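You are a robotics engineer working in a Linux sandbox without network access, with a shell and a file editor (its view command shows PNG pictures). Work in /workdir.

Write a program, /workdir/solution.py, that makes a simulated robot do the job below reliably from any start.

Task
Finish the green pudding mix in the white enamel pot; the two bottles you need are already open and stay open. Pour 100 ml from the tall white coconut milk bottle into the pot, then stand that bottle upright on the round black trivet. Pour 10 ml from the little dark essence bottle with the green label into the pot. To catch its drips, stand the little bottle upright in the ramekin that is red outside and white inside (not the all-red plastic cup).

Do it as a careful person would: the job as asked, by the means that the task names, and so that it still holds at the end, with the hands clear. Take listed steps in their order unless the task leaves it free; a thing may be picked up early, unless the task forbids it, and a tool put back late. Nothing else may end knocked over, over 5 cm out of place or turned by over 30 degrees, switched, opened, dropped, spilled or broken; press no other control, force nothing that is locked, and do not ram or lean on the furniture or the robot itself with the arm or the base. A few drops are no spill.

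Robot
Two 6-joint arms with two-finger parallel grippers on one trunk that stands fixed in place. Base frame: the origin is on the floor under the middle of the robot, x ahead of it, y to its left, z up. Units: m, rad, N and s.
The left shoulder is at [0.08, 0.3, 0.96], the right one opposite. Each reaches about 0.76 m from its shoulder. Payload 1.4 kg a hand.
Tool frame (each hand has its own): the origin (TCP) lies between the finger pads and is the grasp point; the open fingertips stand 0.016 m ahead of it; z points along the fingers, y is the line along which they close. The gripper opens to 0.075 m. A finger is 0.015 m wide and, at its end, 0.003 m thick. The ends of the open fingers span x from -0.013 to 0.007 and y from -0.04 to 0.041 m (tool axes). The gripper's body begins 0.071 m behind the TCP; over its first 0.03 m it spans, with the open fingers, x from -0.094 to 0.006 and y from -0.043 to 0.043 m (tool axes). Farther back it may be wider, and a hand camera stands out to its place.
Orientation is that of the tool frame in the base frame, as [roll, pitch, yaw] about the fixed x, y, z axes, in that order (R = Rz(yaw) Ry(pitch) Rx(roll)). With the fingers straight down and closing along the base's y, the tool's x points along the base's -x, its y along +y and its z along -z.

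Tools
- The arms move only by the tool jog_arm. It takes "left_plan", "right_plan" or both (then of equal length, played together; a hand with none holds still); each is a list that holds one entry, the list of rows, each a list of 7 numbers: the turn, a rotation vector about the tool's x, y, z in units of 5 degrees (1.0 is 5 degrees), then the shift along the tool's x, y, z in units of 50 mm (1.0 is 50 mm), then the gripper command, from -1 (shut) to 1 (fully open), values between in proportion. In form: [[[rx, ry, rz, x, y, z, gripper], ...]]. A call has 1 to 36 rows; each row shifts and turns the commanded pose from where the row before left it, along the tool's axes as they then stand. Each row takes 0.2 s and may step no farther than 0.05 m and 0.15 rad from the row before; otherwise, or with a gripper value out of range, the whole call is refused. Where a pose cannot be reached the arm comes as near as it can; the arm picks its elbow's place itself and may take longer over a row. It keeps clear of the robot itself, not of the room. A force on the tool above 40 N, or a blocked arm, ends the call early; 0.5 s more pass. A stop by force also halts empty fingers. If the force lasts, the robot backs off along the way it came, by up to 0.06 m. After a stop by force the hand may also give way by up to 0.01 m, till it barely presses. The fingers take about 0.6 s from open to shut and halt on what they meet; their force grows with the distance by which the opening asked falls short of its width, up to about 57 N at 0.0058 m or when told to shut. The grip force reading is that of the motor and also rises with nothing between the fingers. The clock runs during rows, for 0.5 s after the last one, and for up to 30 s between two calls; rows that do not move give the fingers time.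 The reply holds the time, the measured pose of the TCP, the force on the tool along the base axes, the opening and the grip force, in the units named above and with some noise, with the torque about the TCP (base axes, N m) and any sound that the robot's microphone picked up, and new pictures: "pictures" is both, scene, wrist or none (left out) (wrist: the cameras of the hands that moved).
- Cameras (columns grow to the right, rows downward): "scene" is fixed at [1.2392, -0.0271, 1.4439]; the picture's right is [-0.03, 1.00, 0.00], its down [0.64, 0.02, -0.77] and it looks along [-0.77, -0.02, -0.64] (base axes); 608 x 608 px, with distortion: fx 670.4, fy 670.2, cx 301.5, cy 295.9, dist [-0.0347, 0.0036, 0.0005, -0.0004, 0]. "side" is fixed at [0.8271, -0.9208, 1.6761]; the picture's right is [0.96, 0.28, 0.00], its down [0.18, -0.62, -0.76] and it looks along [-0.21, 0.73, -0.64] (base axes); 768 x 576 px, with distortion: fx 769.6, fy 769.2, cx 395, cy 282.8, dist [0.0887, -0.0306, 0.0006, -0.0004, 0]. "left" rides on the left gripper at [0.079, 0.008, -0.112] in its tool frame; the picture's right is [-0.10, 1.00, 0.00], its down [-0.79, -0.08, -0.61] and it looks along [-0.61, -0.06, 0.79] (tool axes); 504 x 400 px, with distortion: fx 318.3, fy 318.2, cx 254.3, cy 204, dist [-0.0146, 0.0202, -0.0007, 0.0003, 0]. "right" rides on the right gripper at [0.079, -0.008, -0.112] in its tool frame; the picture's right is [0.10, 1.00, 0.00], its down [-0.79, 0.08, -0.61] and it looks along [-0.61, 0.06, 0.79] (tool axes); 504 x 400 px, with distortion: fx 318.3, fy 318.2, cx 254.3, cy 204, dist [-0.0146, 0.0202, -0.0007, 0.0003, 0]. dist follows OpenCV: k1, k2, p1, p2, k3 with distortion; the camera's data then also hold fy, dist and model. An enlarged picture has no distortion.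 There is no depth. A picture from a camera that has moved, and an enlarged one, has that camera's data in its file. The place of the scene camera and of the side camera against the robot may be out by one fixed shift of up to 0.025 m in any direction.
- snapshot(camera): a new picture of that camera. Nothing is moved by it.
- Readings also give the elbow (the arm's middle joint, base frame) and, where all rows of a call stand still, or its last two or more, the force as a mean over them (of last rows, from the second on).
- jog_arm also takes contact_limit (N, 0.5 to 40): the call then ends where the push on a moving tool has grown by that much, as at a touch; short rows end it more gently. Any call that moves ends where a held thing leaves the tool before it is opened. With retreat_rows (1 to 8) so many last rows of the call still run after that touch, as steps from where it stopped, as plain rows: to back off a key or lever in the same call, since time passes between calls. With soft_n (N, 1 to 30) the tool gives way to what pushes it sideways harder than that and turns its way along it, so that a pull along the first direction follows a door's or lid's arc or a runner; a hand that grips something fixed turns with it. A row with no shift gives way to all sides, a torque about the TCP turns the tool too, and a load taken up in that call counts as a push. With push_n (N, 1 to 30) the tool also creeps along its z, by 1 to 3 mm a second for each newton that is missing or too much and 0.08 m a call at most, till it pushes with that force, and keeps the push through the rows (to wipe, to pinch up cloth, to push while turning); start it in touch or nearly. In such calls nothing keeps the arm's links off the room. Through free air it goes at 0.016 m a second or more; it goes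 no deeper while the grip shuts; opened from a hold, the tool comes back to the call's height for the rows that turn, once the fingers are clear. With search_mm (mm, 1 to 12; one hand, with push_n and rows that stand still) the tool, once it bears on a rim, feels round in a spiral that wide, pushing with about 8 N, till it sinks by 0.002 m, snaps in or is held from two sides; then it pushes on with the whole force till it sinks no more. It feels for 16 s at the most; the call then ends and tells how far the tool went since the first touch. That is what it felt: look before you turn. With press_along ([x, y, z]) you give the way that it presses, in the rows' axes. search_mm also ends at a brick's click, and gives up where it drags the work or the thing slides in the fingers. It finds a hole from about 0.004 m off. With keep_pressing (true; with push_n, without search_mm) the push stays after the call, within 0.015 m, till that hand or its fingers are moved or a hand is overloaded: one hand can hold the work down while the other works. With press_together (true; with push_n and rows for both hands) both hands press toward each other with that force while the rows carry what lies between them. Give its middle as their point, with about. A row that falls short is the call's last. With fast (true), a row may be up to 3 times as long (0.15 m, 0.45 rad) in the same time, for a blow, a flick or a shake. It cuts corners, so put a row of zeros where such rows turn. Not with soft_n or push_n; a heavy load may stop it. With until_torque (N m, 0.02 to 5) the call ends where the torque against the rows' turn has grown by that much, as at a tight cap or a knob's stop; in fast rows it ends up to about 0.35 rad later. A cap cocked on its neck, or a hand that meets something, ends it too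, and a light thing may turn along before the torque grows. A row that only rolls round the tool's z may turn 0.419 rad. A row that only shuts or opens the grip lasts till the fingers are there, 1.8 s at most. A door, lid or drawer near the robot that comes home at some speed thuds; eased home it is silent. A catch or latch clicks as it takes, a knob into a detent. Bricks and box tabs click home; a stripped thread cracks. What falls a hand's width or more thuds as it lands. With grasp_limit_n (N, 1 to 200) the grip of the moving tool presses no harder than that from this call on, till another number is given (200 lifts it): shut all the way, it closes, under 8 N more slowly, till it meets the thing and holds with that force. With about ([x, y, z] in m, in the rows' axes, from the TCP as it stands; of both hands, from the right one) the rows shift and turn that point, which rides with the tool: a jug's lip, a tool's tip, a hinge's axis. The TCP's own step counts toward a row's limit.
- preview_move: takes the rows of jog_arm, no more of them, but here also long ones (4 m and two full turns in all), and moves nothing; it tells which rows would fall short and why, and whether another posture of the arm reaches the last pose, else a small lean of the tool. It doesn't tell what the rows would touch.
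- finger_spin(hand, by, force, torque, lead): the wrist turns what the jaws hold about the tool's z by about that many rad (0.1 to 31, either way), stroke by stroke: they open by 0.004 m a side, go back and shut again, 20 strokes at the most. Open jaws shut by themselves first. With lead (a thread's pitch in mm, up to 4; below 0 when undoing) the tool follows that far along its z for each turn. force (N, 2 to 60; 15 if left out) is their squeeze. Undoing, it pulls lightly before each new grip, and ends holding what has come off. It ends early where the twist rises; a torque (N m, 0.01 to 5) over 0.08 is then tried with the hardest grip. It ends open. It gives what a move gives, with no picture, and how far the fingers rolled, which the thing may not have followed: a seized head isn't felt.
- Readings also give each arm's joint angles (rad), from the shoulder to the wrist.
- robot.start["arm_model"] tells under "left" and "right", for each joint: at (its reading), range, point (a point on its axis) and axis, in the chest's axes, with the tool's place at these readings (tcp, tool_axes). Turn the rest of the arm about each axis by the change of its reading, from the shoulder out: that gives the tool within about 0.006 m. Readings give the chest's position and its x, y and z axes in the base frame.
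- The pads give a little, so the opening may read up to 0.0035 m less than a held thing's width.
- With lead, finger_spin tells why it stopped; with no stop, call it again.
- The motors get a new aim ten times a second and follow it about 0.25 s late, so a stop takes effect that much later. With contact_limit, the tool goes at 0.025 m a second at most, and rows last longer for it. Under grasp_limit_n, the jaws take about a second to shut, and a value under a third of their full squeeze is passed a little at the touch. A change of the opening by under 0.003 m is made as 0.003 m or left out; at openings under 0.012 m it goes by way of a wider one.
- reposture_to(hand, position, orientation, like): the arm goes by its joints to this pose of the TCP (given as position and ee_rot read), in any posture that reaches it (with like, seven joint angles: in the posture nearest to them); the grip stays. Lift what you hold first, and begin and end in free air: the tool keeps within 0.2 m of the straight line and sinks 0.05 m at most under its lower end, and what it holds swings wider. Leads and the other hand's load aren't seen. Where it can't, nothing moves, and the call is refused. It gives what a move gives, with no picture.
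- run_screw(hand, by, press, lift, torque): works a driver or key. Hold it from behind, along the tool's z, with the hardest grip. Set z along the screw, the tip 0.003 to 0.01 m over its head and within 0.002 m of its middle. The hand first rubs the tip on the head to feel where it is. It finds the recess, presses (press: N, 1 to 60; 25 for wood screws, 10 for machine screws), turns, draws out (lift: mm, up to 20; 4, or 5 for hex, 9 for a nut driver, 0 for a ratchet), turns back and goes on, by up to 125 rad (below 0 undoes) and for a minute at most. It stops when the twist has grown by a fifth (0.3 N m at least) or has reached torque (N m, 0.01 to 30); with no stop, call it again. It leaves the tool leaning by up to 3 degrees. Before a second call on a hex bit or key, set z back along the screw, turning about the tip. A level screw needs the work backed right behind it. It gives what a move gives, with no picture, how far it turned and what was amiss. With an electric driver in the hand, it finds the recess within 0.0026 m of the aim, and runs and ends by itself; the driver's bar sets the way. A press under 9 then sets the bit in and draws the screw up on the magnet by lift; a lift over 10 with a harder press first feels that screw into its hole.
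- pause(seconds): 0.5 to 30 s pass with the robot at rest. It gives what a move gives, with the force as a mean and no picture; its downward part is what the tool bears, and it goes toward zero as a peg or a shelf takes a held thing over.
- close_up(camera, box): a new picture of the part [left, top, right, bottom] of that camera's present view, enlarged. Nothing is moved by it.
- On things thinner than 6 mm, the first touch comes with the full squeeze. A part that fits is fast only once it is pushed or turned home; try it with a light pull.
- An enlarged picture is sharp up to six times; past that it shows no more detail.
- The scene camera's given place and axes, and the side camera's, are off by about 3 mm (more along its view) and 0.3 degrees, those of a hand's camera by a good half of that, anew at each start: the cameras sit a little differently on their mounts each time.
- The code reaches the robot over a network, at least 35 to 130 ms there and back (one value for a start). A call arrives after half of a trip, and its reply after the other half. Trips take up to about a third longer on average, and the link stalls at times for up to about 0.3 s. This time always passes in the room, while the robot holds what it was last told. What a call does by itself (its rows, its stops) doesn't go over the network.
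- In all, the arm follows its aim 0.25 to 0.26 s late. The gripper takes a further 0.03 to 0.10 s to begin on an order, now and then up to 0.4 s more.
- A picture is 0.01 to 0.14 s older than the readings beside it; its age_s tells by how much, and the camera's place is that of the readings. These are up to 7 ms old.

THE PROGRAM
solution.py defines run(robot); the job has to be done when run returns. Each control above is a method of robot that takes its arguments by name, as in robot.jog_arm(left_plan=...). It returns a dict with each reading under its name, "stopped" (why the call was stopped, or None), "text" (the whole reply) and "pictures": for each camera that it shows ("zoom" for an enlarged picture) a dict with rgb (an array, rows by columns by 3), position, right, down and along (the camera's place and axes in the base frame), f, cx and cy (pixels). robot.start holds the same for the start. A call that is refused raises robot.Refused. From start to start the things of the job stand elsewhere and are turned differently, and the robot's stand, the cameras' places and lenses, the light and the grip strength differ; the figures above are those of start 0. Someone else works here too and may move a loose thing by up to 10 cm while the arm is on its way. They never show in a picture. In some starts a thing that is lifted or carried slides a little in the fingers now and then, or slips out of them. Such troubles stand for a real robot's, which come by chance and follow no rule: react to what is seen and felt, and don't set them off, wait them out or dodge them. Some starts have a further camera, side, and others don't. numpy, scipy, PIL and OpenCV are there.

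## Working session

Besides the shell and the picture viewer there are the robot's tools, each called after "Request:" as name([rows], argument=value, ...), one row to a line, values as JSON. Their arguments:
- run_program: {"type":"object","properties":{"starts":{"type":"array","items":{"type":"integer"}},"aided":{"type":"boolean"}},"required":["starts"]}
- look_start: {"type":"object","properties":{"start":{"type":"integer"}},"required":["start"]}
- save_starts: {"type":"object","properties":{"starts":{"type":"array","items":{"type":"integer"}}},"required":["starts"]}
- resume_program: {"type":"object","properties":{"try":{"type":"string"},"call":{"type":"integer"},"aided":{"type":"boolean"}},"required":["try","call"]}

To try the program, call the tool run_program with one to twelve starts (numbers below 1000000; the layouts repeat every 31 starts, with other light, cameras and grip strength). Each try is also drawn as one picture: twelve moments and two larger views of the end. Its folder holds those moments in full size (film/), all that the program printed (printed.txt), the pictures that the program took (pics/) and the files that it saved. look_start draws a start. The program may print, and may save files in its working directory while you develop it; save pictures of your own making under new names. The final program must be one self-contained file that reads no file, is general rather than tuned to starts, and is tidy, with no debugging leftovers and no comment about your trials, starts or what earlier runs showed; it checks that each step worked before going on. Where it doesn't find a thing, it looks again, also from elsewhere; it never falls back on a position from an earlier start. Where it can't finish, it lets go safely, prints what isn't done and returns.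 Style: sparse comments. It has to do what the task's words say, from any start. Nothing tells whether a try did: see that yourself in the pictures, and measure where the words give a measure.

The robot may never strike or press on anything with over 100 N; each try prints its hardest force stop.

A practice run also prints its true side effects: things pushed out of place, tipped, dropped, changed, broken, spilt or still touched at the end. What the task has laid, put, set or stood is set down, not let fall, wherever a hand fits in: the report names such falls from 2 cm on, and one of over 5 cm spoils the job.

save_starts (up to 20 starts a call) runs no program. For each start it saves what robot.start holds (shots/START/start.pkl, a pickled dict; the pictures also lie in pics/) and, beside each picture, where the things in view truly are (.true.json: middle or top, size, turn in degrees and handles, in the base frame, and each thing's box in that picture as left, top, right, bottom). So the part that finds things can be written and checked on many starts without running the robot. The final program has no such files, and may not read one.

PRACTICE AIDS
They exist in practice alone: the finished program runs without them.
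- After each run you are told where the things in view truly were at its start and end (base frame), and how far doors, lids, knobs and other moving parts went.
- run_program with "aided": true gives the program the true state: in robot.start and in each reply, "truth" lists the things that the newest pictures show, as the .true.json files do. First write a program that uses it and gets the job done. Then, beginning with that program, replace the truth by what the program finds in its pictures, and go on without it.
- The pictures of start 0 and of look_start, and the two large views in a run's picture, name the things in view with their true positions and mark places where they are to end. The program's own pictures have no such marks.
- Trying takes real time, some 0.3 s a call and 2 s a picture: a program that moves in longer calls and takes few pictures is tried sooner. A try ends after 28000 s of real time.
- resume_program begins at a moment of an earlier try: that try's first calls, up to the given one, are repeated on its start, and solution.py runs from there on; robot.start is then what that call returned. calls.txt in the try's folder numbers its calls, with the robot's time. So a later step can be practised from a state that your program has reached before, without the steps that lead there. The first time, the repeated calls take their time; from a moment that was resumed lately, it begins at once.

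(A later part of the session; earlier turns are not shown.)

```bash
cd /workdir; cat src/e_plan.py src/f_gauge.py
```

```text
class Step(namedtuple("Step", "bottle millilitres margin holder floor mass dips height ahead looks capacity flow")):
    """One bottle's part of the job.

    Looks are offsets (back, up, dip) from the grasp. Capacity gives the millilitres that stay in the bottle
    at each tilt; what is over that runs out at flow times its square a second.
    """

    def excess(self, wanted, seconds):
        """How much has to stand above the lip for the wanted amount to run out in that time."""
        return (wanted + np.sqrt(wanted ** 2 + 4 * wanted / (self.flow * seconds))) / 2

    def holds(self, tilt):
        return np.interp(tilt, TILTS, self.capacity)

    def tilt_for(self, content):
        return np.interp(content, self.capacity[::-1], TILTS[::-1])


TILTS = rad([60, 70, 75, 80, 85, 90, 95, 100])
STEPS = [
    Step(MILK, 100, 2.5, TRIVET, floor=0.018, mass=0.3, dips=rad([15, 10, 20, 5, 25]), height=0.115, ahead=0.003,
         looks=[(0.16, 0.03, rad(27)), (0.085, 0, 0), (0.052, 0, 0)],
         capacity=[502, 454, 403, 313, 208, 107, 28, 0], flow=0.006),
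    Step(ESSENCE, 10, 0.5, RAMEKIN, floor=0.011, mass=0.06, dips=rad([30, 34, 38, 44]), height=0.046, ahead=0.008,
         looks=[(0.1, 0.03, rad(15)), (0.045, 0, 0), (0, 0, 0)],
         capacity=[52, 44, 37, 28, 18, 9, 2, 0], flow=0.11)]
REST_TILT, USUAL_TILT, FULL_TILT = rad([62, 86, 98])


def shortfall(value, wanted):
    """0 from the wanted value on, 1 at none of it, and rising steeply below that."""
    return np.maximum(0, 1 - value / wanted) ** 2 - 50 * np.minimum(0, value / wanted)


def minimise(cost, low, high, count=300):
    """Samples within bounds, ever more closely round the best samples."""
    random = np.random.default_rng(0)
    x = random.uniform(low, high, (3 * count, len(low)))
    for spread in (0.15, 0.1, 0.06, 0.03, 0.015):
        best = x[np.argsort(cost(x))[:20]]
        x = np.vstack([best, best[random.integers(0, 20, count)] + random.normal(0, spread, (count, len(low))) * np.subtract(high, low)])
        x = np.clip(x, low, high)
    costs = cost(x)
    return x[costs.argmin()], costs.min()


def strain(room, arm, q, margin, grip=None, skip=()):
    """How near joint angles bring the arm to its limits or to the things about; over 1 is too near."""
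    return np.maximum(shortfall(margin, 0.12), shortfall(room.clearance(arm, q, grip, skip) - 0.006, 0.03))


def plan_heading(room, arm, grip, foot, offsets, skip):
    """The best heading of the fingers for taking or leaving a bottle by way of these offsets, and its cost."""
    aside = rad(np.arange(-80, 81, 4))
    headings = bearing(foot - arm.kin.base) + aside
    cost = np.max([strain(room, arm, *arm.solve(*grip.pose(foot, headings, *offset)), skip=skip) for offset in offsets], 0)
    cost += 0.5 * aside ** 2
    return headings[cost.argmin()], cost.min()


def plan_pick(room, arm, grip, step):
    offsets = [*step.looks, (0, 0, 0), (0.015, 0.04, 0)]
    return plan_heading(room, arm, grip, room.places[step.bottle], offsets, [step.bottle])


def plan_place(room, arm, grip, step):
    offsets = [(0, 0.06, 0), (0, 0, 0), (0.04, 0, 0), (0.07, 0.02, 0)]
    return plan_heading(room, arm, grip, room.places[step.holder] + UP * step.floor, offsets, [step.bottle, step.holder])


def plan_pour(room, arm, grip):
    """Joint angles from which a roll of the wrist alone pours into the pot, the way to roll, and the cost."""
    pot = room.places[POT]

    def postures(x):
        aside, dip, dx, dy, high, way = x.T
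        tilts = np.array([REST_TILT, USUAL_TILT, FULL_TILT])[:, None]
        rolls = np.arccos(np.clip((np.cos(tilts) - np.sin(grip.dip) * np.sin(dip)) / (np.cos(grip.dip) * np.cos(dip)), -1, 1))
        rolls *= np.sign(way)
        R = tool_axes(bearing(pot - arm.kin.base) + aside, dip, rolls[1])
        mouth = pot + np.c_[dx, dy, POT.height + high] - 0.015 * R @ grip.axis
        q, margin = arm.solve(mouth - R @ grip.point(grip.shape.height), R)
        q = q + np.multiply.outer(rolls - rolls[1], np.eye(6)[5])
        return q, np.minimum(margin - 0.02, arm.kin.high[5] - np.abs(q[2, :, 5]) + 0.03)

    def cost(x):
        q, margin = postures(x)
        aside, dip, dx, dy, high, _ = x.T
        return (strain(room, arm, q, margin, grip, [grip.shape]).max(0) + 0.6 * room.hidden_level(arm, q[0], grip) ** 2
                + 0.2 * aside ** 2 + 0.5 * (dip - grip.dip) ** 2 + (np.hypot(dx, dy) / 0.07) ** 4 + (high / 0.25) ** 2)

    x, least = minimise(cost, [-1.2, -0.1, -0.06, -0.06, 0.02, -1], [1.2, 0.8, 0.06, 0.06, 0.16, 1], 150)
    return postures(x[None])[0][0, 0], np.sign(x[5]), least


def plan_travel(room, arm, goal, skip=()):
    """A curve of joint angles to the goal that rises or draws back where things are in the way."""
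    t = np.linspace(0, 1, 21)[:, None]
    blend = np.hstack([(1 - t) ** 3, 3 * t * (1 - t) ** 2, 3 * t * t * (1 - t), t ** 3])
    ends = np.array([arm.q, goal])
    p, R = arm.pose(ends)
    gaps = room.clearance(arm, ends, arm.grip, skip)
    wanted = np.minimum(0.055, np.minimum(gaps[0] + 0.25 * t, gaps[1] + 0.25 * (1 - t)))[:, 0]

    def paths(x):
        up, back = x[:, :2, None], x[:, 2:, None]
        bends, margin = arm.solve(p + up * UP - back * level(bearing(p - arm.kin.base)), R)
        return blend @ np.stack([arm.q + 0 * bends[:, 0], bends[:, 0], bends[:, 1], goal + 0 * bends[:, 0]], 1), margin.min(1)

    def cost(x):
        path, margin = paths(x)
        lack = (wanted - room.clearance(arm, path, arm.grip, skip)).max(1)
        return shortfall(0.04 - lack, 0.04) + shortfall(margin + 0.3, 0.3) + 0.3 * norm(x, axis=1)

    x, least = minimise(cost, [0, 0, -0.1, -0.1], [0.35, 0.35, 0.3, 0.3], 40)
    if least > 1.2:
        raise Trouble("there is no clear way for the %s arm" % arm.side)
    return paths(x[None])[0][0]


class Window:
    """A stretch of the pot's far wall, watched in close-ups of one camera."""

    PITCH = 0.0001
    HEIGHTS = np.arange(0.03, 0.066, PITCH)
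    SECTOR = 16

    def __init__(self, room, camera, angle):
        self.room, self.camera = room, camera
        angles = angle + rad(np.arange(-24, 24, 0.25))
        self.points = wall(room.places[POT], room.cameras[camera], angles, self.HEIGHTS).swapaxes(0, 1)
        self.heights, self.doubts = self.edge()

    def edge(self):
        """For each sector the height at which the green of the mix gives way to the enamel, and its doubt."""
        view = self.room.view(self.camera, self.points.mean((0, 1)), 0.085)
        uv = view.project(self.points)
        sectors = (-1, self.SECTOR, len(self.HEIGHTS))
        colours = view.sample(view.log, uv).reshape(*sectors, 3)
        usable = (view.shows(uv).reshape(sectors) & (colours.max(-1) < np.log(265))).all(1)
        slopes = ndimage.gaussian_filter1d((colours[..., 2] - colours[..., 1]).mean(1), 5, 1, order=1)
        slopes = slopes * ndimage.minimum_filter1d(usable, 41, 1, mode="constant")
        rows = 1 + slopes[:, 1:-1].argmax(1)
        a, b, c = (slopes[np.arange(len(rows)), rows + i] for i in (-1, 0, 1))
        noise = np.median(np.abs(slopes[slopes != 0])) + 1e-4 if slopes.any() else np.inf
        heights = self.HEIGHTS[rows] + self.PITCH * (c - a) / (2 * (2 * b - a - c) + 1e-12)
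        return heights, np.where(np.minimum(a, c) > 4 * noise, 0.0005 * noise / np.maximum(b, 1e-9), np.inf)


class Gauge:
    """Measures what has come into the pot by how far the edge of the mix has climbed its far wall."""

    ML_PER_METRE = 1e6 * np.pi * 0.0967 ** 2

    def __init__(self, room):
        windows = [Window(room, camera, angle) for camera in room.cameras for angle in rad([-46, 0, 46])]
        self.windows = [window for window in windows if np.isfinite(window.doubts).sum() > 2]

    def read(self):
        """Millilitres added since the gauge was set, and their doubt."""
        amounts, weights = [], []
        for window in self.windows:
            heights, doubts = window.edge()
            amounts += list((heights - window.heights) * self.ML_PER_METRE)
            weights += list(1 / (0.25 + (doubts ** 2 + window.doubts ** 2) * self.ML_PER_METRE ** 2))
        amounts, weights = np.array(amounts), np.array(weights)
        if (weights > 0).sum() < 4:
            return 0.0, np.inf
        amount = weighted_median(amounts, weights)
        scatter = 0.3 + 1.5 * weighted_median(np.abs(amounts - amount), weights)
        for _ in range(4):
            trust = weights / (1 + ((amounts - amount) / (2 * scatter)) ** 2) ** 2
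            amount = np.average(amounts, weights=trust)
        return amount, scatter * norm(trust) / trust.sum()


def weighted_median(values, weights):
    order = np.argsort(values)
    return values[order[np.searchsorted(np.cumsum(weights[order]), weights.sum() / 2)]]
```

```bash
cd /workdir; cat src/g_job.py
```

```text
class Sightings:
    """A standing thing as one hand's camera sees it from several poses; these also show how the hand is truly turned."""

    def __init__(self, arm, shape, foot):
        self.arm, self.shape, self.foot, self.seen = arm, shape, foot, []
        self.stand = foot[2]

    def look(self, span, rise):
        arm, shape = self.arm, self.shape
        view = arm.look()
        hits = shape.search(view, self.foot, span, rise, (0.03, 0.03, 0.02, 0.03 if self.seen else 0.08))
        if not hits or hits[0][0] < 0.22:
            return False
        _, foot, axis = hits[0]
        p, R = arm.pose()
        middle = foot + axis * shape.height / 2
        ray, far = unit(middle - view.eye), norm(middle - view.eye)
        across = unit(np.cross(ray, axis))
        frame = np.array([across, np.cross(ray, across), ray])
        weights = 1 / (0.0005 + far * np.array([0.006, 0.012, 0.03]))
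        self.seen.append((p, arm.kin.pose(arm.q)[1], (middle - p) @ R, axis @ R, weights[:, None] * frame, frame))
        fit = optimize.least_squares(self.misfit, np.r_[turn_of(arm.bias), middle], loss="soft_l1", x_scale=0.01)
        arm.bias = turn(fit.x[:3])
        self.foot = p + arm.pose()[1] @ self.seen[-1][2] - UP * shape.height / 2
        return True

    def misfit(self, x):
        bias, middle = turn(x[:3]), x[3:]
        errors = [x[:3] / 0.05, [(middle[2] - self.shape.height / 2 - self.stand) / 0.006]]
        for p, R, point, axis, weighted, frame in self.seen:
            errors += [weighted @ (p + R @ bias @ point - middle), frame @ (R @ bias @ axis - UP) / [0.015, 0.06, 0.06]]
        return np.concatenate(errors)


class Cook:
    def __init__(self, robot):
        self.arms = [Arm(robot, "left"), Arm(robot, "right")]
        self.room = Room(robot, self.arms)
        self.poured = {step.bottle: 0.0 for step in STEPS}
        self.stood = []

    def travel(self, arm, q, tolerance=1.0):
        skip = [arm.grip.shape] if arm.grip else []
        arm.follow(plan_travel(self.room, arm, q, skip)[1:])
        arm.settle(q, tolerance)

    def park(self, arm):
        heading = np.sign(arm.kin.base[1]) * rad(40)
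        p = arm.kin.base + 0.29 * level(heading) + 0.09 * UP
        if norm(arm.pose()[0] - p) > 0.04:
            self.travel(arm, arm.solve(p, tool_axes(heading, arm.grip.dip if arm.grip else rad(45)))[0])

    def survey(self):
        for arm in self.arms:
            self.park(arm)
        self.locate(POT)
        self.room.level_cameras()
        self.room.update()

    def locate(self, shape):
        """Where a thing stands now. If it doesn't show, the arms get out of the way, and then look themselves."""
        room = self.room
        if shape not in room.update([shape]):
            for arm in self.arms:
                self.park(arm)
            if not room.update([shape]):
                room.places.pop(shape, None)
                if not room.update([shape]) and not any(self.scan(arm, shape) for arm in self.arms if not arm.grip):
                    raise Trouble("the %s is nowhere to be seen" % shape.name)
        return room.places[shape]

    def scan(self, arm, shape):
        """Looks over the table with a hand's camera."""
        room = self.room
        for out, dip in ((0.36, 58), (0.32, 85)):
            for heading in -np.sign(arm.kin.base[1]) * rad([15, 55]):
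                self.travel(arm, arm.solve(arm.kin.base + out * level(heading) + 0.07 * UP, tool_axes(heading, rad(dip)))[0])
                hits = shape.search(arm.look(), room.MIDDLE, 0.45, 0.0, (0.05, 0.05, 0.04, 0.05))
                for score, foot, _ in hits[:1]:
                    sightings = Sightings(arm, shape, np.r_[foot[:2], TABLE])
                    if score > shape.sure and room.vacant(shape, foot) and sightings.look(0.07, 0.04):
                        room.places[shape] = np.r_[sightings.foot[:2], TABLE]
                        self.park(arm)
                        return True
        self.park(arm)
        return False

    def choose(self, step):
        """The arm and the grip that suit taking, pouring and leaving the bottle best."""
        options = []
        for arm in self.arms:
            for dip in step.dips:
                grip = Grip(step.bottle, dip, step.height, step.ahead)
                cost = abs(dip - step.dips[0]) + 2 * plan_pick(self.room, arm, grip, step)[1] + plan_place(self.room, arm, grip, step)[1]
                if cost < 6:
                    options.append((cost + plan_pour(self.room, arm, grip)[2], arm, grip))
        if not options:
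            raise Trouble("no arm can get at the %s" % step.bottle.name)
        return min(options, key=lambda option: option[0])[1:]

    def pick(self, step):
        for _ in range(6):
            for shape in (step.holder, step.bottle):
                self.locate(shape)
            arm, grip = self.choose(step)
            for other in self.arms:
                if other is not arm:
                    self.park(other)
            if self.grasp(arm, grip, step):
                p, R = arm.pose()
                for lift in (0.04, 0.075):
                    arm.line(p + lift * (UP - 0.3 * level(bearing(p - arm.kin.base))), R, pace=0.5, mass=arm.mass or step.mass)
                    arm.weigh()
                return arm
        raise Trouble("the %s could not be grasped" % step.bottle.name)

    def grasp(self, arm, grip, step):
        """Closes in on the bottle, looking again at each stage, and shuts the fingers on it."""
        room, bottle = self.room, step.bottle
        planned, heading = room.places[bottle], plan_pick(room, arm, grip, step)[0]
        self.travel(arm, arm.solve(*grip.pose(planned, heading, *step.looks[0]))[0])
        in_sight = bottle in room.update()
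        if norm(room.places[bottle] - planned) > 0.015:
            return False
        sightings = Sightings(arm, bottle, planned)
        if not sightings.look(0.06, 0.03):
            room.mistakes.setdefault(bottle, []).append((room.places.pop(bottle), 0.03))
            return False
        offset = (sightings.foot - room.places[bottle]) * [1, 1, 0]
        if in_sight or norm(offset) < 0.03:
            room.shift(offset)
        room.places[bottle] = np.r_[sightings.foot[:2], planned[2]]
        heading = plan_pick(room, arm, grip, step)[0]
        for tries, look in enumerate(step.looks[1:] + 2 * step.looks[-1:]):
            p, R = grip.pose(sightings.foot, heading, *look)
            if tries >= len(step.looks) - 1 and abs((p - arm.pose()[0]) @ R[:, 1]) < 0.002:
                break
            arm.line(p, R, 0.003, pace=0.7)
            if not sightings.look(0.012, 0.008):
                self.back_off(arm)
                return False
        arm.line(*grip.pose(sightings.foot, heading), 0.004, pace=0.4)
        arm.set_opening(0.0)
        if abs(arm.width + 0.002 - 2 * bottle.radius) > 0.005:
            arm.set_opening(arm.OPEN)
            self.back_off(arm)
            return False
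        p, R = arm.pose()
        dip = np.arcsin(-R[2, 2])
        ahead = (sightings.foot - p) @ level(bearing(R[:, 2])) / np.cos(dip)
        arm.grip = Grip(bottle, dip, p[2] - ahead * np.sin(dip) - sightings.foot[2], ahead)
        return True

    def back_off(self, arm):
        p, R = arm.pose()
        arm.line(p - 0.045 * R[:, 2], pace=0.4)
        arm.line(p - 0.08 * R[:, 2] + 0.025 * UP)

    def pour(self, arm, step):
        room = self.room
        for _ in range(4):
            pot = self.locate(POT)
            rest, way, cost = plan_pour(room, arm, arm.grip)
            if cost > 3:
                raise Trouble("the pot is out of reach")
            self.travel(arm, rest, 0.006)
            if POT in room.update([POT]) and norm(room.places[POT] - pot) < 0.01:
                return self.dose(arm, step, way)
        raise Trouble("the pot is not where it was seen")

    def roll_to(self, arm, way, tilt, **how):
        """Rolls the wrist alone until the bottle has this tilt, and returns the tilt that it then has."""
        path = arm.q + np.outer(way * np.linspace(0.3, 2.05, 50) - arm.q[5], np.eye(6)[5])
        q = arm.q.copy()
        q[5] = np.interp(tilt, np.maximum.accumulate(np.arccos(arm.held(path)[1][:, 2])), path[:, 5])
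        arm.follow(q, **how)
        return np.arccos(arm.held()[1][2])

    def dose(self, arm, step, way):
        """Pours in short goes, each a share of what is missing, and reads the level after each has settled."""
        bottle, hold = step.bottle, 2.0
        self.roll_to(arm, way, REST_TILT + rad(6))
        self.roll_to(arm, way, REST_TILT)
        gauge, before = Gauge(self.room), self.poured[bottle]
        content, mass = step.holds(REST_TILT), arm.mass
        for _ in range(16):
            missing = step.millilitres - self.poured[bottle]
            if missing < step.margin:
                return
            wanted = missing if missing < 0.2 * step.millilitres else min(0.7 * missing, 0.4 * step.millilitres)
            tilt = step.tilt_for(content - step.excess(wanted, hold + 1))
            tilt = self.roll_to(arm, way, tilt, pace=0.7, wait=hold, mass=max(0, mass - (self.poured[bottle] - before) / 1000))
            self.roll_to(arm, way, REST_TILT, wait=3.0)
            amount, doubt = gauge.read()
            if doubt > 0.1 * step.millilitres:
                raise Trouble("the level in the pot can't be read")
            gain = max(before + amount - self.poured[bottle], 0.0)
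            content = step.holds(tilt) + step.excess(gain + doubt, hold + 1) - gain
            self.poured[bottle] = before + amount
        raise Trouble("no more runs out of the %s" % bottle.name)

    def place(self, arm, step):
        room = self.room
        for _ in range(5):
            foot = self.locate(step.holder) + UP * step.floor
            heading, cost = plan_place(room, arm, arm.grip, step)
            if cost > 3:
                raise Trouble("the %s is out of reach" % step.holder.name)
            self.travel(arm, arm.solve(*arm.grip.pose(foot, heading, up=0.06))[0], 0.005)
            room.update([step.holder])
            if norm((room.places[step.holder] - foot)[:2]) < 0.008 and self.set_down(arm, foot, heading):
                return
        raise Trouble("the %s does not go down at the %s" % (step.bottle.name, step.holder.name))

    def set_down(self, arm, foot, heading):
        """Lowers the bottle till it stands and lets go; comes up again if it meets something too soon."""
        grip, mass = arm.grip, arm.mass
        arm.line(*grip.pose(foot, heading, up=0.015), pace=0.5, free=False)
        for depth in (0.016, 0.032):
            arm.line(*grip.pose(foot, heading, up=-depth), pace=0.25, mass=0.0, free=False)
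            high = arm.held()[0][2] - foot[2]
            if high > 0.008 - depth:
                break
        if high > 0.024:
            arm.line(*grip.pose(foot, heading, up=0.07), mass=mass)
            return False
        self.room.places[grip.shape] = np.r_[arm.held()[0][:2], foot[2]]
        arm.way, arm.grip = np.zeros(6), None
        arm.follow(arm.q, free=False)
        arm.set_opening(min(arm.OPEN, 2 * grip.shape.radius + 0.016))
        self.back_off(arm)
        arm.opening = arm.OPEN
        return True

    def do(self, step):
        room = self.room
        for _ in range(5):
            try:
                arm = self.pick(step)
                if step.millilitres - self.poured[step.bottle] >= step.margin:
                    self.pour(arm, step)
                self.place(arm, step)
            except Slipped:
                for arm in self.arms:
                    if arm.opening == 0:
                        arm.set_opening(arm.OPEN)
                        self.back_off(arm)
                continue
            self.park(arm)
            room.update([step.holder, step.bottle])
            if norm((room.places[step.bottle] - room.places[step.holder])[:2]) < step.holder.radius - 0.8 * step.bottle.radius:
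                self.stood.append(step.bottle)
                return
        raise Trouble("the %s keeps getting away" % step.bottle.name)


def run(robot):
    cook = Cook(robot)
    try:
        cook.survey()
        for step in STEPS:
            cook.do(step)
    except (Trouble, robot.Refused) as trouble:
        print("Not finished:", trouble)
```

```bash
cd /workdir; cat src/b_see.py src/d_room.py
```

```text
def blur(image, sigma):
    return cv2.GaussianBlur(image, (0, 0), sigma)


class View:
    """One picture, freed of distortion, with the place and axes of its camera."""

    def __init__(self, picture, shift=0.0, shrink=1.0):
        rgb = np.asarray(picture["rgb"], np.float32)
        self.focal = np.array([picture["f"], picture.get("fy", picture["f"])], float)
        self.middle = np.array([picture["cx"], picture["cy"]], float)
        if "dist" in picture:
            K = np.array([[self.focal[0], 0, self.middle[0]], [0, self.focal[1], self.middle[1]], [0, 0, 1]])
            maps = cv2.initUndistortRectifyMap(K, np.array(picture["dist"], float), None, K, rgb.shape[1::-1], cv2.CV_32FC1)
            rgb = cv2.remap(rgb, *maps, cv2.INTER_CUBIC, borderMode=cv2.BORDER_REPLICATE).clip(0, 255)
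        if shrink < 1:
            rgb = cv2.resize(rgb, None, fx=shrink, fy=shrink, interpolation=cv2.INTER_AREA)
            self.focal, self.middle = self.focal * shrink, (self.middle + 0.5) * shrink - 0.5
        self.rgb, self.size = rgb, np.array(rgb.shape[1::-1])
        self.log = blur(np.log(rgb + 15), 0.7)
        self.eye = np.array(picture["position"], float) + shift
        self.axes = np.array([picture["right"], picture["down"], picture["along"]], float)
        self.free = np.ones(rgb.shape[:2], np.uint8)
        self.cache = {}

    def project(self, points):
        d = (points - self.eye) @ self.axes.T
        return self.middle + self.focal * d[..., :2] / np.maximum(d[..., 2:], 1e-3)

    def scale(self, point):
        """Pixels to the metre at a point."""
        return self.focal[0] / max((point - self.eye) @ self.axes[2], 0.02)

    def hide_balls(self, middles, radii):
        for middle, radius in zip(middles, radii):
            if (middle - self.eye) @ self.axes[2] > 2 * radius:
                cv2.circle(self.free, self.project(middle).astype(int).tolist(), int(radius * self.scale(middle)), 0, -1)

    def hide_hull(self, points):
        cv2.fillConvexPoly(self.free, cv2.convexHull(self.project(points).astype(np.int32)), 0)

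    def pick(self, image, uv):
        u, v = np.moveaxis(np.clip(uv + 0.5, 0, self.size - 1).astype(int), -1, 0)
        return image[v, u]

    def shows(self, uv, unhidden=True):
        return ((uv > 1) & (uv < self.size - 2)).all(-1) & (self.pick(self.free, uv) >= unhidden)

    @staticmethod
    def sample(image, uv):
        at = [uv[..., 1], uv[..., 0]]
        return np.stack([ndimage.map_coordinates(image[..., i], at, order=1, mode="nearest") for i in range(3)], -1)

    def edges(self, sigma):
        """Cosine and sine of twice the edge direction, fading out on faint edges."""
        if sigma not in self.cache:
            gx, gy = (cv2.Sobel(self.log, cv2.CV_32F, *order, scale=1 / 8) for order in ((1, 0), (0, 1)))
            xx, yy, xy = (gx * gx).mean(2), (gy * gy).mean(2), (gx * gy).mean(2)
            self.cache[sigma] = blur(np.dstack([xx - yy, 2 * xy]) / (xx + yy + 0.04 ** 2)[..., None], sigma)
        return self.cache[sigma]

    def colours(self):
        """How far each pixel is of each colour that the things are known by."""
        if "colours" not in self.cache:
            rgb = blur(self.rgb, 0.8) + 3
            some = rgb[(self.free > 0) | (self.free.mean() < 0.1)][::7]
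            bright = some[some.min(1) >= np.percentile(some.min(1), 88)]
            rgb = rgb / np.median(bright / bright.mean(1, keepdims=True), 0)
            r, g, b = np.moveaxis(rgb / rgb.mean(2, keepdims=True), 2, 0)
            light = rgb.mean(2) / np.median(some.mean(1))
            plain = ramp(np.maximum(np.maximum(r, g), b) - np.minimum(np.minimum(r, g), b), 0.4, 0.22)
            self.cache["colours"] = {
                "white": plain * ramp(light, 0.3, 1.2),
                "black": plain * ramp(light, 1.0, 0.6),
                "dark": ramp(light, 0.8, 0.4),
                "red": ramp(r - g, 0.5, 1.2),
                "pink": ramp(r - g, 0.15, 0.3) * ramp(b - g, -0.05, 0.03) * ramp(light, 0.5, 1.1),
                "mint": ramp(np.minimum(g - r, 1.5 * (b - r)), 0.15, 0.3) * ramp(light, 0.4, 1.0),
                "label": np.maximum(ramp(g - b, 0.15, 0.45) * ramp(g - r, -0.15, 0), ramp(light, 0.35, 0.15))}
        return self.cache["colours"]


class Shape:
    """A round thing: its outline as (radius, height) and the circles on it that show as edges.

    Paint gives colours with the spots that have them; sure is the score from which it counts as seen.
    """

    def __init__(self, name, outline, rings, paint, pitch, sure):
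        self.name, self.outline, self.paint, self.pitch, self.sure = name, np.array(outline), paint, pitch, sure
        self.radius, self.height = self.outline.max(0)
        heights = np.linspace(0.6 * self.radius, self.height - 0.01, 6)
        self.balls = heights, np.interp(heights, *self.outline.T[::-1])
        rows = []
        for (r0, z0), (r1, z1) in zip(outline, outline[1:]):
            count = round(np.hypot(r1 - r0, z1 - z0) / pitch) if z1 > z0 else 0
            for t in (np.arange(count) + 0.5) / max(count, 1):
                rows += [(r0 + t * (r1 - r0), z0 + t * (z1 - z0), (r1 - r0) / (z1 - z0), 0, side) for side in (-1, 1)]
        for r, z, slope in rings:
            around = np.linspace(0, 2 * np.pi, max(12, round(2 * np.pi * r / pitch)), endpoint=False)
            rows += [(r, z, slope, angle + 0.1, 0) for angle in around]
        self.r, self.z, self.slope, self.angle, self.side = np.array(rows).T

    @staticmethod
    def frame(view, foot, axis):
        high = ((view.eye - foot) * axis).sum(-1, keepdims=True)
        flat = view.eye - foot - high * axis
        far = norm(flat, axis=-1, keepdims=True)
        return np.stack([flat / far, np.cross(axis, flat / far), axis + 0 * flat], -2), far, high

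    def contour(self, view, foot, axis=UP):
        """Pixels, normals and visibility of the edges that the thing shows in these poses."""
        frame, far, high = self.frame(view, foot, axis)
        limit = (self.r + self.slope * (high - self.z)) / far
        ring = self.side == 0
        cos = np.where(ring, np.cos(self.angle), np.clip(limit, -1, 1))
        sin = np.where(ring, np.sin(self.angle), self.side * np.sqrt(1 - cos * cos))
        seen = np.where(ring, cos > np.minimum(limit, self.r / far), np.abs(limit) < 0.8)
        points = np.stack([self.r * cos, self.r * sin, self.z + 0 * cos], -1) @ frame + foot[..., None, :]
        along = np.stack([np.where(ring, -sin, self.slope * cos), np.where(ring, cos, self.slope * sin), ~ring + 0 * cos], -1)
        uv = view.project(points)
        normal = unit(np.cross(points - view.eye, along @ frame) @ view.axes[:2].T + 1e-12)
        return uv, normal, seen, seen & view.shows(uv)

    def edge_score(self, view, foot, axis, sigma):
        uv, n, seen, shown = self.contour(view, foot, axis)
        edges = view.pick(view.edges(sigma), uv)
        match = edges[..., 0] * (n[..., 0] ** 2 - n[..., 1] ** 2) + edges[..., 1] * 2 * n[..., 0] * n[..., 1]
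        return (match * shown).sum(-1) / np.maximum(shown.sum(-1), 0.6 * seen.sum(-1))

    def paint_score(self, view, foot, axis):
        frame = self.frame(view, foot, axis)[0]
        scores = []
        for colour, spots, angles in self.paint:
            local = np.array([(r * np.cos(a), r * np.sin(a), z) for r, z in spots for a in rad(angles)])
            uv = view.project(local @ frame + foot[..., None, :])
            scores.append(np.where(view.shows(uv), view.pick(view.colours()[colour], uv), 0.4).mean(-1))
        return np.prod(np.array(scores) + 0.02, 0) ** (1 / len(scores))

    def score(self, view, foot, axis=UP, sigma=0.8):
        return self.edge_score(view, foot, axis, sigma) * (0.2 + 0.8 * self.paint_score(view, foot, axis))

    def search(self, view, near, span, rise=0.0, spread=(0.05, 0.05, 0.004, 1e-4), count=5):
        """The likeliest standing places within span of a point and rise of its height, as (score, foot, axis)."""
        step = max(self.radius / 12, 2.5 / view.scale(near), span / 150, (span * span * rise / 1500) ** (1 / 3))
        lines = [step * np.arange(-round(half / step), round(half / step) + 1) for half in (span, span, rise)]
        grid = np.stack(np.meshgrid(*lines, indexing="ij"), -1)
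        feet = near + grid.reshape(-1, 3)
        rough = np.where(view.shows(view.project(feet + UP * self.height / 2), False), self.paint_score(view, feet, UP), 0)
        hopeful = np.argsort(-rough)[:5000]
        merit = np.zeros(grid.shape[:3])
        merit.flat[hopeful] = self.score(view, feet[hopeful], UP, round(0.7 * step * view.scale(near), 1))
        peaks = np.flatnonzero((merit == ndimage.maximum_filter(merit, 5)) & (merit > 0))
        found = [self.fit(view, feet[i], UP, spread, 1.5 * step + spread[3] * self.height / 3)
                 for i in peaks[np.argsort(-merit.flat[peaks])[:count]]]
        return sorted(((self.score(view, *pose), *pose) for pose in found), key=lambda hit: -hit[0])

    def fit(self, view, foot, axis=UP, spread=(0.05, 0.05, 0.015, 1e-4), reach=0.008):
        """Draws a guessed pose onto the edges near it; spread is its doubt in x, y, z and lean."""
        across = unit(np.cross(axis, view.eye - foot))
        leans = np.array([across, np.cross(axis, across)])
        doubt = np.array([*spread, spread[3]])
        middle = foot + axis * self.height / 2

        def poses(x):
            leaning = unit(axis + (x * doubt)[..., 3:] @ leans)
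            return middle + (x * doubt)[..., :3] - leaning * self.height / 2, leaning

        x = np.zeros(5)
        for width in np.geomspace(max(2.5, reach * view.scale(middle)), 1.5, 6):
            uv, normal, _, shown = self.contour(view, *poses(x + np.vstack([np.zeros(5), 1e-3 * np.eye(5)])))
            keep = shown[0]
            if keep.sum() < 10:
                break
            uv, normal = uv[:, keep], normal[0, keep]
            steps = np.linspace(-1.5 * width, 1.5 * width, 2 * int(2 * width) + 3)
            strip = view.sample(view.log, uv[0, :, None] + steps[:, None] * normal[:, None])
            slope = norm(np.gradient(strip, steps, axis=1), axis=2)
            peak = (slope[:, 1:-1] >= slope[:, :-2]) & (slope[:, 1:-1] > slope[:, 2:])
            merit = peak * slope[:, 1:-1] / (slope[:, 1:-1] + 0.06) * np.exp(-0.5 * (steps[1:-1] / width) ** 2)
            best, rows = merit.argmax(1), np.arange(len(merit))
            a, b, c = (slope[rows, best + i] for i in range(3))
            offset = steps[best + 1] + (steps[1] - steps[0]) * np.clip((c - a) / (2 * (2 * b - a - c) + 1e-9), -0.5, 0.5)
            jacobian = ((uv[1:] - uv[0]) * normal).sum(-1).T / 1e-3
            change = np.zeros(5)
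            for _ in range(4):
                miss = (offset - jacobian @ change) / (0.5 * width)
                weight = merit[rows, best] / (1 + miss ** 2) / width ** 2
                change = np.linalg.solve(jacobian.T * weight @ jacobian + np.eye(5), jacobian.T * weight @ offset - x)
            x += change
        return poses(x)


OPEN = -50
FRONT, BACK, AROUND = range(-60, 61, 30), range(120, 241, 30), range(0, 360, 30)
MILK = Shape("milk bottle",
             [(0.034, 0.005), (0.034, 0.122), (0.029, 0.14), (0.016, 0.175), (0.016, 0.198)],
             [(0.0335, 0.003, 0), (0.02, 0.18, -0.5), (0.0165, 0.181, 0), (0.016, 0.198, OPEN)],
             [("white", [(0.034, 0.015), (0.034, 0.06), (0.034, 0.11)], FRONT),
              ("white", [(0.029, 0.14), (0.021, 0.16)], FRONT)], 0.006, 0.42)
ESSENCE = Shape("essence bottle",
                [(0.0175, 0.004), (0.0175, 0.055), (0.01, 0.07)],
                [(0.0168, 0.001, 0), (0.0175, 0.01, 0), (0.0172, 0.0555, OPEN), (0.012, 0.0738, OPEN)],
                [("label", [(0.0175, 0.015), (0.0175, 0.032), (0.0175, 0.05)], FRONT)], 0.004, 0.3)
POT = Shape("pot",
            [(0.096, 0.008), (0.102, 0.07)],
            [(0.0955, 0.004, 0.1), (0.1068, 0.09, OPEN), (0.1032, 0.09, OPEN)],
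            [("mint", [(0.03, 0.045), (0.07, 0.045)], BACK), ("white", [(0.1, 0.07)], BACK)], 0.014, 0.33)
RAMEKIN = Shape("ramekin",
                [(0.043, 0.002), (0.0435, 0.034), (0.045, 0.042)],
                [(0.0428, 0.0005, 0), (0.043, 0.046, OPEN)],
                [("red", [(0.044, 0.015), (0.044, 0.03)], FRONT), ("white", [(0.038, 0.035), (0.037, 0.025)], BACK)], 0.006, 0.36)
TRIVET = Shape("trivet",
               [(0.09, 0.01), (0.09, 0.018)],
               [(0.0895, 0.015, OPEN), (0.081, 0.015, OPEN)],
               [("black", [(0.085, 0.017)], AROUND), ("dark", [(0.03, 0.017), (0.06, 0.017)], AROUND)], 0.012, 0.3)
MOULD = Shape("mould",
              [(0.078, 0.005), (0.097, 0.065), (0.104, 0.071)],
              [(0.102, 0.071, OPEN)],
              [("pink", [(0.09, 0.06), (0.08, 0.04)], BACK), ("pink", [(0.1, 0.069), (0.095, 0.06)], FRONT)], 0.012, 0.27)
THINGS = [POT, MILK, RAMEKIN, TRIVET, MOULD, ESSENCE]
PAIRS = [{MILK, TRIVET}, {ESSENCE, RAMEKIN}]


class Room:
    """Where the things stand, and what the cameras show of them."""

    BEAM = np.array([0.17, 0.42, 0.86])  # front, end and top of the beam that bears the arms
    MIDDLE = np.array([0.55, 0.05, TABLE])

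    def __init__(self, robot, arms):
        self.robot, self.arms = robot, arms
        self.cameras = {name: View(picture) for name, picture in robot.start["pictures"].items() if name in ("scene", "side")}
        self.places, self.mistakes, self.handle = {}, {}, None

    def view(self, camera, middle=None, size=None, detail=np.inf):
        """A new picture from a fixed camera, or a close-up of so wide a field, with the arms blanked out."""
        whole = self.cameras[camera]
        if middle is None:
            picture, shrink = self.robot.snapshot(camera=camera)["pictures"][camera], 1.0
        else:
            width = int(np.clip(size * whole.scale(middle), 60, whole.size.min()))
            corner = np.clip(whole.project(middle) - width / 2, 0, whole.size - width).astype(int).tolist()
            picture = self.robot.close_up(camera=camera, box=corner + [at + width for at in corner])["pictures"]["zoom"]
            shrink = detail * whole.focal[0] / (picture["f"] * whole.scale(middle))
        view = View(picture, whole.eye - picture["position"], shrink)
        for arm in self.arms:
            middles, radii = arm.balls(arm.q, arm.grip)
            view.hide_balls(middles, radii + 0.008)
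        return view

    def shift(self, by):
        """Moves the fixed cameras, and so all that they have shown."""
        for view in self.cameras.values():
            view.eye = view.eye + by
        self.places = {shape: foot + by for shape, foot in self.places.items()}

    def inspect(self, shape, foot, doubt=0.004):
        """Score and foot of a thing in the close-up of each fixed camera that has it in its field."""
        seen, middle = {}, foot + UP * shape.height / 2
        for camera, whole in self.cameras.items():
            if whole.shows(whole.project(middle)):
                view = self.view(camera, middle, 2.6 * max(shape.radius, shape.height / 2) + 0.06, 1000 + 4 / shape.pitch)
                hits = shape.search(view, foot, 0.01 + doubt, 0.0, (0.03, 0.03, doubt, 1e-4), 3)
                if hits and hits[0][0] > 0.5 * shape.sure:
                    seen[camera] = hits[0][:2]
        return seen

    def candidates(self, shape, views):
        """Places where the thing may stand, best first; one that two views agree on counts for both."""
        known = shape in self.places
        near, span = (self.places[shape], 0.15) if known else (self.MIDDLE, 0.48)
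        hits = [[hit for hit in shape.search(view, near, span, spread=(0.05, 0.05, 0.004 if known else 0.012, 1e-4))
                 if self.vacant(shape, hit[1])] for view in views]
        places = []
        for _, foot, _ in sorted(sum(hits, []), key=lambda hit: -hit[0]):
            if all(norm(foot - other) > 0.02 for _, other in places):
                places.append(agree(hits, foot))
        return sorted(places, key=lambda place: -place[0])

    def vacant(self, shape, foot):
        taken = [(at, other.radius) for other, at in self.places.items() if other is not shape and {shape, other} not in PAIRS]
        return all(norm((foot - at)[:2]) > 0.8 * radius for at, radius in taken + self.mistakes.get(shape, []))

    def find(self, shape, views):
        """Confirms or corrects the place of a thing, and tells whether it was seen."""
        best = shape.sure, None
        for score, foot in self.candidates(shape, views)[:3]:
            if score < 0.55 * shape.sure or best[0] > 1.6 * shape.sure:
                break
            if best[1] is None and shape in self.places and norm((foot - self.places[shape])[:2]) < 0.008:
                return True
            if score < 2.2 * shape.sure:
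                score, foot = agree([[hit] for hit in self.inspect(shape, foot).values()], foot)
            if score > best[0]:
                best = score, foot
        if best[1] is not None:
            self.places[shape] = np.r_[best[1][:2], self.places[shape][2] if shape in self.places else TABLE]
            if shape is POT:
                self.find_handle(views)
        return best[1] is not None

    def find_handle(self, views):
        angles = rad(np.arange(0, 360, 5))
        outline = [(0.146, 0), (0.142, 9), (0.142, -9), (0.13, 17), (0.13, -17), (0.115, 20), (0.115, -20)]
        points = self.places[POT] + 0.082 * UP + np.array([r * level(angles + rad(a)) for r, a in outline])
        dark = 0.0
        for view in views:
            uv = view.project(points)
            dark = dark + np.where(view.shows(uv), view.pick(view.colours()["dark"], uv), 0.4).sum(0)
        self.handle = angles[dark.argmax()]

    def update(self, shapes=None):
        """Looks for things with the fixed cameras, by default for all that stand, and returns those seen."""
        held = [arm.grip.shape for arm in self.arms if arm.grip]
        views = [self.view(camera) for camera in self.cameras]
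        return [shape for shape in shapes or THINGS if shape not in held and self.find(shape, views)]

    def level_cameras(self):
        """Takes out the cameras' offsets in height and from each other, by the pot's known size."""
        feet = {camera: foot for camera, (score, foot) in self.inspect(POT, self.places[POT], 0.025).items() if score > POT.sure}
        if feet:
            mean = np.mean(list(feet.values()), 0)
            self.places[POT] = np.r_[mean[:2], TABLE]
            for camera, view in self.cameras.items():
                view.eye = view.eye + self.places[POT] - feet.get(camera, mean)

    def clearance(self, arm, q, grip=None, skip=()):
        """The least gap between the arm, with what it holds, and the table, the beam and the things."""
        middles, radii = arm.balls(q, grip)
        x, y, z = np.moveaxis(middles, -1, 0)
        blocks = [(np.maximum(x - self.BEAM[0], np.abs(y) - self.BEAM[1]), z - self.BEAM[2])]
        posts = [(foot, shape.radius, shape.height) for shape, foot in self.places.items() if shape not in skip]
        if POT in self.places:
            posts.append((self.places[POT], 0.107, 0.092))
        if self.handle is not None:
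            posts.append((self.places[POT] + 0.115 * level(self.handle), 0.042, 0.088))
        blocks += [(np.hypot(x - foot[0], y - foot[1]) - radius, z - foot[2] - height) for foot, radius, height in posts]
        gap = z - TABLE + 0.008
        for beside, above in blocks:
            outside = np.hypot(np.maximum(beside, 0), np.maximum(above, 0))
            gap = np.minimum(gap, outside + np.minimum(np.maximum(beside, above), 0))
        return (gap - radii).min(-1)

    def hidden_level(self, arm, q, grip):
        """The share of the cameras' view of the level in the pot that the arm would take."""
        middles, radii = arm.balls(q, grip)
        seen, whole = 0.0, 1e-9
        for view in self.cameras.values():
            points = wall(self.places[POT], view, rad(np.arange(-50, 51, 10)), np.array([0.046]))[0]
            rays = unit(view.eye - points)
            worth = view.shows(view.project(points)) * (view.scale(points[5]) * norm(rays[5, :2])) ** 2
            off = middles[..., None, :] - points
            miss = np.sqrt(np.maximum((off * off).sum(-1) - (off * rays).sum(-1) ** 2, 0)) - radii[:, None]
            seen, whole = seen + ramp(miss.min(-2), 0, 0.02) @ worth, whole + worth.sum()
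        return 1 - seen / whole


def agree(hits, foot):
    """The summed score and the mean foot of each view's best hit near a foot."""
    near = [[hit for hit in some if norm(hit[1] - foot) < 0.025][:1] for some in hits]
    scores, feet = map(np.array, zip((1e-6, foot), *(hit[:2] for hit in sum(near, []))))
    return scores.sum(), np.average(feet, 0, scores ** 2)


def wall(pot, view, angles, heights):
    """Points [height, angle] of the pot's inner wall, on the side that faces away from the camera."""
    around = level(bearing(pot - view.eye) + angles)
    return pot + (0.0928 + 0.085 * heights)[:, None, None] * around + heights[:, None, None] * UP
```

```bash
cd /workdir; cat dev/wrap.py dev/build.sh dev/w.py; ls runs runs/011*
```

```text
# ---- practice logging ----
import time as _time, traceback as _tb
np.set_printoptions(precision=3, suppress=True, linewidth=200)
_LOG=open('log.txt','w');_T={};_S={'t':0,'n':0,'pic':0}
_NAMES={'coconut milk bottle':MILK,'pandan essence bottle':ESSENCE,'enamel pot':POT,'ramekin':RAMEKIN,'trivet':TRIVET,'fluted pudding mould':MOULD}
def _log(*a): print('[%d %.0fs p%d]'%(_S['n'],_S['t'],_S['pic']),*a,file=_LOG,flush=True)
def _note(r):
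    _S['t']=r.get('time_s',_S['t']);_S['pic']+=len(r.get('pictures') or {})
    for t in r.get('truth') or []:
        if t['name'] in _NAMES and 'centre' in t: _T[_NAMES[t['name']]]=t
def _foot(sh):
    t=_T.get(sh)
    if not t: return np.full(3,np.nan)
    p=np.array(t['centre'],float);p[2]=t['foot_top_z'][0]
    return p+(0.024*level(np.array(rad(t['yaw']))) if sh is POT else 0)
mm=lambda v:(np.asarray(v)*1000).round(1)
class _Robot:
    def __init__(s,r): s.r=r;s.start=r.start;s.Refused=r.Refused;_note(r.start)
    def __getattr__(s,n):
        def f(**k):
            r=getattr(s.r,n)(**k);_S['n']+=1;_note(r)
            odd=[l for l in r['text'].split('\n') if any(w in l for w in('reach','sound','hear','short','thud','near as'))]
            if r.get('stopped') or odd: _log('!!',r.get('stopped'),odd)
            return r
        return f
def _wrap(cls,name,after):
    f=getattr(cls,name)
    def g(s,*a,**k):
        r=f(s,*a,**k)
        try: after(s,r,*a,**k)
        except Exception: _log(_tb.format_exc())
        return r
    setattr(cls,name,g)
_wrap(Room,'find',lambda s,r,sh,v:_log('find',sh.name,r,*((s.places[sh],'err',mm(s.places[sh]-_foot(sh))) if sh in s.places else ()),*(('handle',np.degrees(s.handle).round(),(_T[POT]['yaw']+180)%360) if sh is POT and POT in _T and s.handle is not None else ())))
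_wrap(Room,'candidates',lambda s,r,sh,v:_log('  cand',sh.name,[('%.2f'%c[0],*c[1][:2].round(3).tolist()) for c in r[:3]]))
_wrap(Room,'inspect',lambda s,r,sh,*a:_log('  inspect',sh.name,{c:('%.2f'%h[0],mm(h[1]-_foot(sh)).tolist()) for c,h in r.items()}))
_wrap(Room,'shift',lambda s,r,by:_log('shift',mm(by)))
_wrap(Cook,'choose',lambda s,r,st:_log('choose',r[0].side,np.degrees(r[1].dip).round()))
def _fol(s,r,path,*a,**k):
    g=np.atleast_2d(path)[-1];_log('  follow',s.side[0],k,'p',s.pose()[0],'err',mm(s.pose()[0]-s.pose(g)[0]),'dq',mm(s.q-g),'trim',mm(s.trim),'q3 %.2f'%s.q[2])
_wrap(Arm,'follow',_fol)
_wrap(Arm,'weigh',lambda s,r:_log('weigh %.3f'%s.mass,mm(s.trim)))
_wrap(Arm,'set_opening',lambda s,r,o:_log('opening',o,s.width))
def _look(s,r,*a):
    p,R=s.arm.pose();_log('look',s.shape.name,r,'score %.2f'%_S.get('score',0),'tool',mm((s.foot+UP*.0-p)@R),'err',mm(s.foot-_foot(s.shape)),'bias',np.degrees(turn_of(s.arm.bias)).round(1))
_wrap(Sightings,'look',_look)
_wrap(Shape,'search',lambda s,r,*a,**k:_S.update(score=r[0][0] if r else 0))
def _held(c,tag):
    for arm in c.arms:
        if arm.grip:
            v=c.room.view('scene');sh=arm.grip.shape;t=_T.get(sh);f,a=arm.held()
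            if t: _log('held',tag,sh.name,'centre err(tool)',mm((np.array(t['centre'])-f-a*sh.height/2)@arm.pose()[1]),'tilt',t['tilt'],np.degrees(np.arccos(a[2])).round(1),'w',arm.width)
def _grasp(s,r,arm,grip,st):
    _log('grasp',r,arm.grip and (np.degrees(arm.grip.dip).round(1),mm(arm.grip[2:])));_held(s,'grasp')
_wrap(Cook,'grasp',_grasp)
_wrap(Cook,'pick',lambda s,r,st:_held(s,'lifted'))
_wrap(Cook,'roll_to',lambda s,r,arm,way,tilt,**k:_log('roll %.1f -> %.2f'%(np.degrees(tilt),np.degrees(r))) if tilt>REST_TILT+.11 else None)
_wrap(Cook,'dose',lambda s,r,*a:_held(s,'poured'))
_wrap(Cook,'set_down',lambda s,r,arm,foot,h:_log('set_down',r))
_wrap(Window,'edge',lambda s,r:(_log('  window',s.camera,np.isfinite(r[1]).sum(),mm(np.median(r[0])),mm(np.median(r[1])*30)),_W.append((_S['pic'],s.camera,s.points[::8,::40],s.room.cameras[s.camera].eye.copy(),s.room.places[POT].copy(),[a.balls(a.q,a.grip) for a in s.room.arms],_S.get('go',0)))))
_W=[]
def _read(s,r): _log('GAUGE %.2f +- %.2f'%r);_S['go']=_S.get('go',0)+1
_wrap(Gauge,'read',_read)
_wrap(Gauge,'__init__',lambda s,r,room:(_log('GAUGE set',len(s.windows)),_S.update(go=_S.get('go',0)+1)))
_plan_pour=plan_pour
def plan_pour(room,arm,grip):
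    r=_plan_pour(room,arm,grip)
    if arm.grip: _log('pour plan',r[0],r[1],'cost %.2f hidden %.2f'%(r[2],room.hidden_level(arm,r[0],grip)),'mouth',mm(arm.held(r[0])[0]+arm.held(r[0])[1]*grip.shape.height-room.places[POT]))
    return r
_run=run;_cook=[]
_wrap(Cook,'__init__',lambda s,r,rb:_cook.append(s))
def run(robot):
    import pickle
    try: _run(_Robot(robot))
    except Exception: print(_tb.format_exc()[-700:]);_log(_tb.format_exc())
    pickle.dump(_W,open('windows.pkl','wb'))
    print('poured',[round(float(v),1) for v in _cook[0].poured.values()],'stood',len(_cook[0].stood),'t',_S['t'],'pics',_S['pic'])
#!/bin/bash
cd /workdir; cat src/[a-z]_*.py > solution.py; [ "$1" = dev ] && cat dev/wrap.py >> solution.py; [ -n "$2" ] && cat $2 >> solution.py; python -c "import ast;ast.parse(open('solution.py').read())"; wc -l solution.py
exec(open('/workdir/dev/v.py').read())
for f in sorted(glob.glob('/workdir/src/[c-z]_*.py')): exec(open(f).read())
import time
class FakeRobot:
    def __init__(s,st): s.start=st
def setup(s):
    rb=FakeRobot(start(s));arms=[Arm(rb,'left'),Arm(rb,'right')];room=Room(rb,arms)
    T=truths(s)
    for o in (s+31,s-31):
        if os.path.exists(f'/workdir/shots/{o}') and o>=0: T={**truths(o),**T}
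    room.places={NAMES[n]:foot_of(t) for n,t in T.items() if n in NAMES}
    room.handle=np.array(rad(T['enamel pot']['yaw'])+np.pi)
    return arms,room,T
runs:
003_start0
004_start0
005_start0
006_start0
007_start0
007_start14
008_start0
008_start11
008_start13
008_start18
008_start2
008_start20
008_start26
008_start3
008_start7
008_start9
009_start0
009_start12
009_start5
010_start5
011_start0
011_start13
011_start14
011_start3
011_start7

runs/011_start0:
calls.txt
film
film.png
log.txt
pics
printed.txt
solution.py
windows.pkl

runs/011_start13:
calls.txt
film
film.png
log.txt
pics
printed.txt
solution.py
windows.pkl

runs/011_start14:
calls.txt
film
film.png
log.txt
pics
printed.txt
solution.py
windows.pkl

runs/011_start3:
calls.txt
film
film.png
log.txt
pics
printed.txt
solution.py
windows.pkl

runs/011_start7:
calls.txt
film
film.png
log.txt
pics
printed.txt
solution.py
windows.pkl
```

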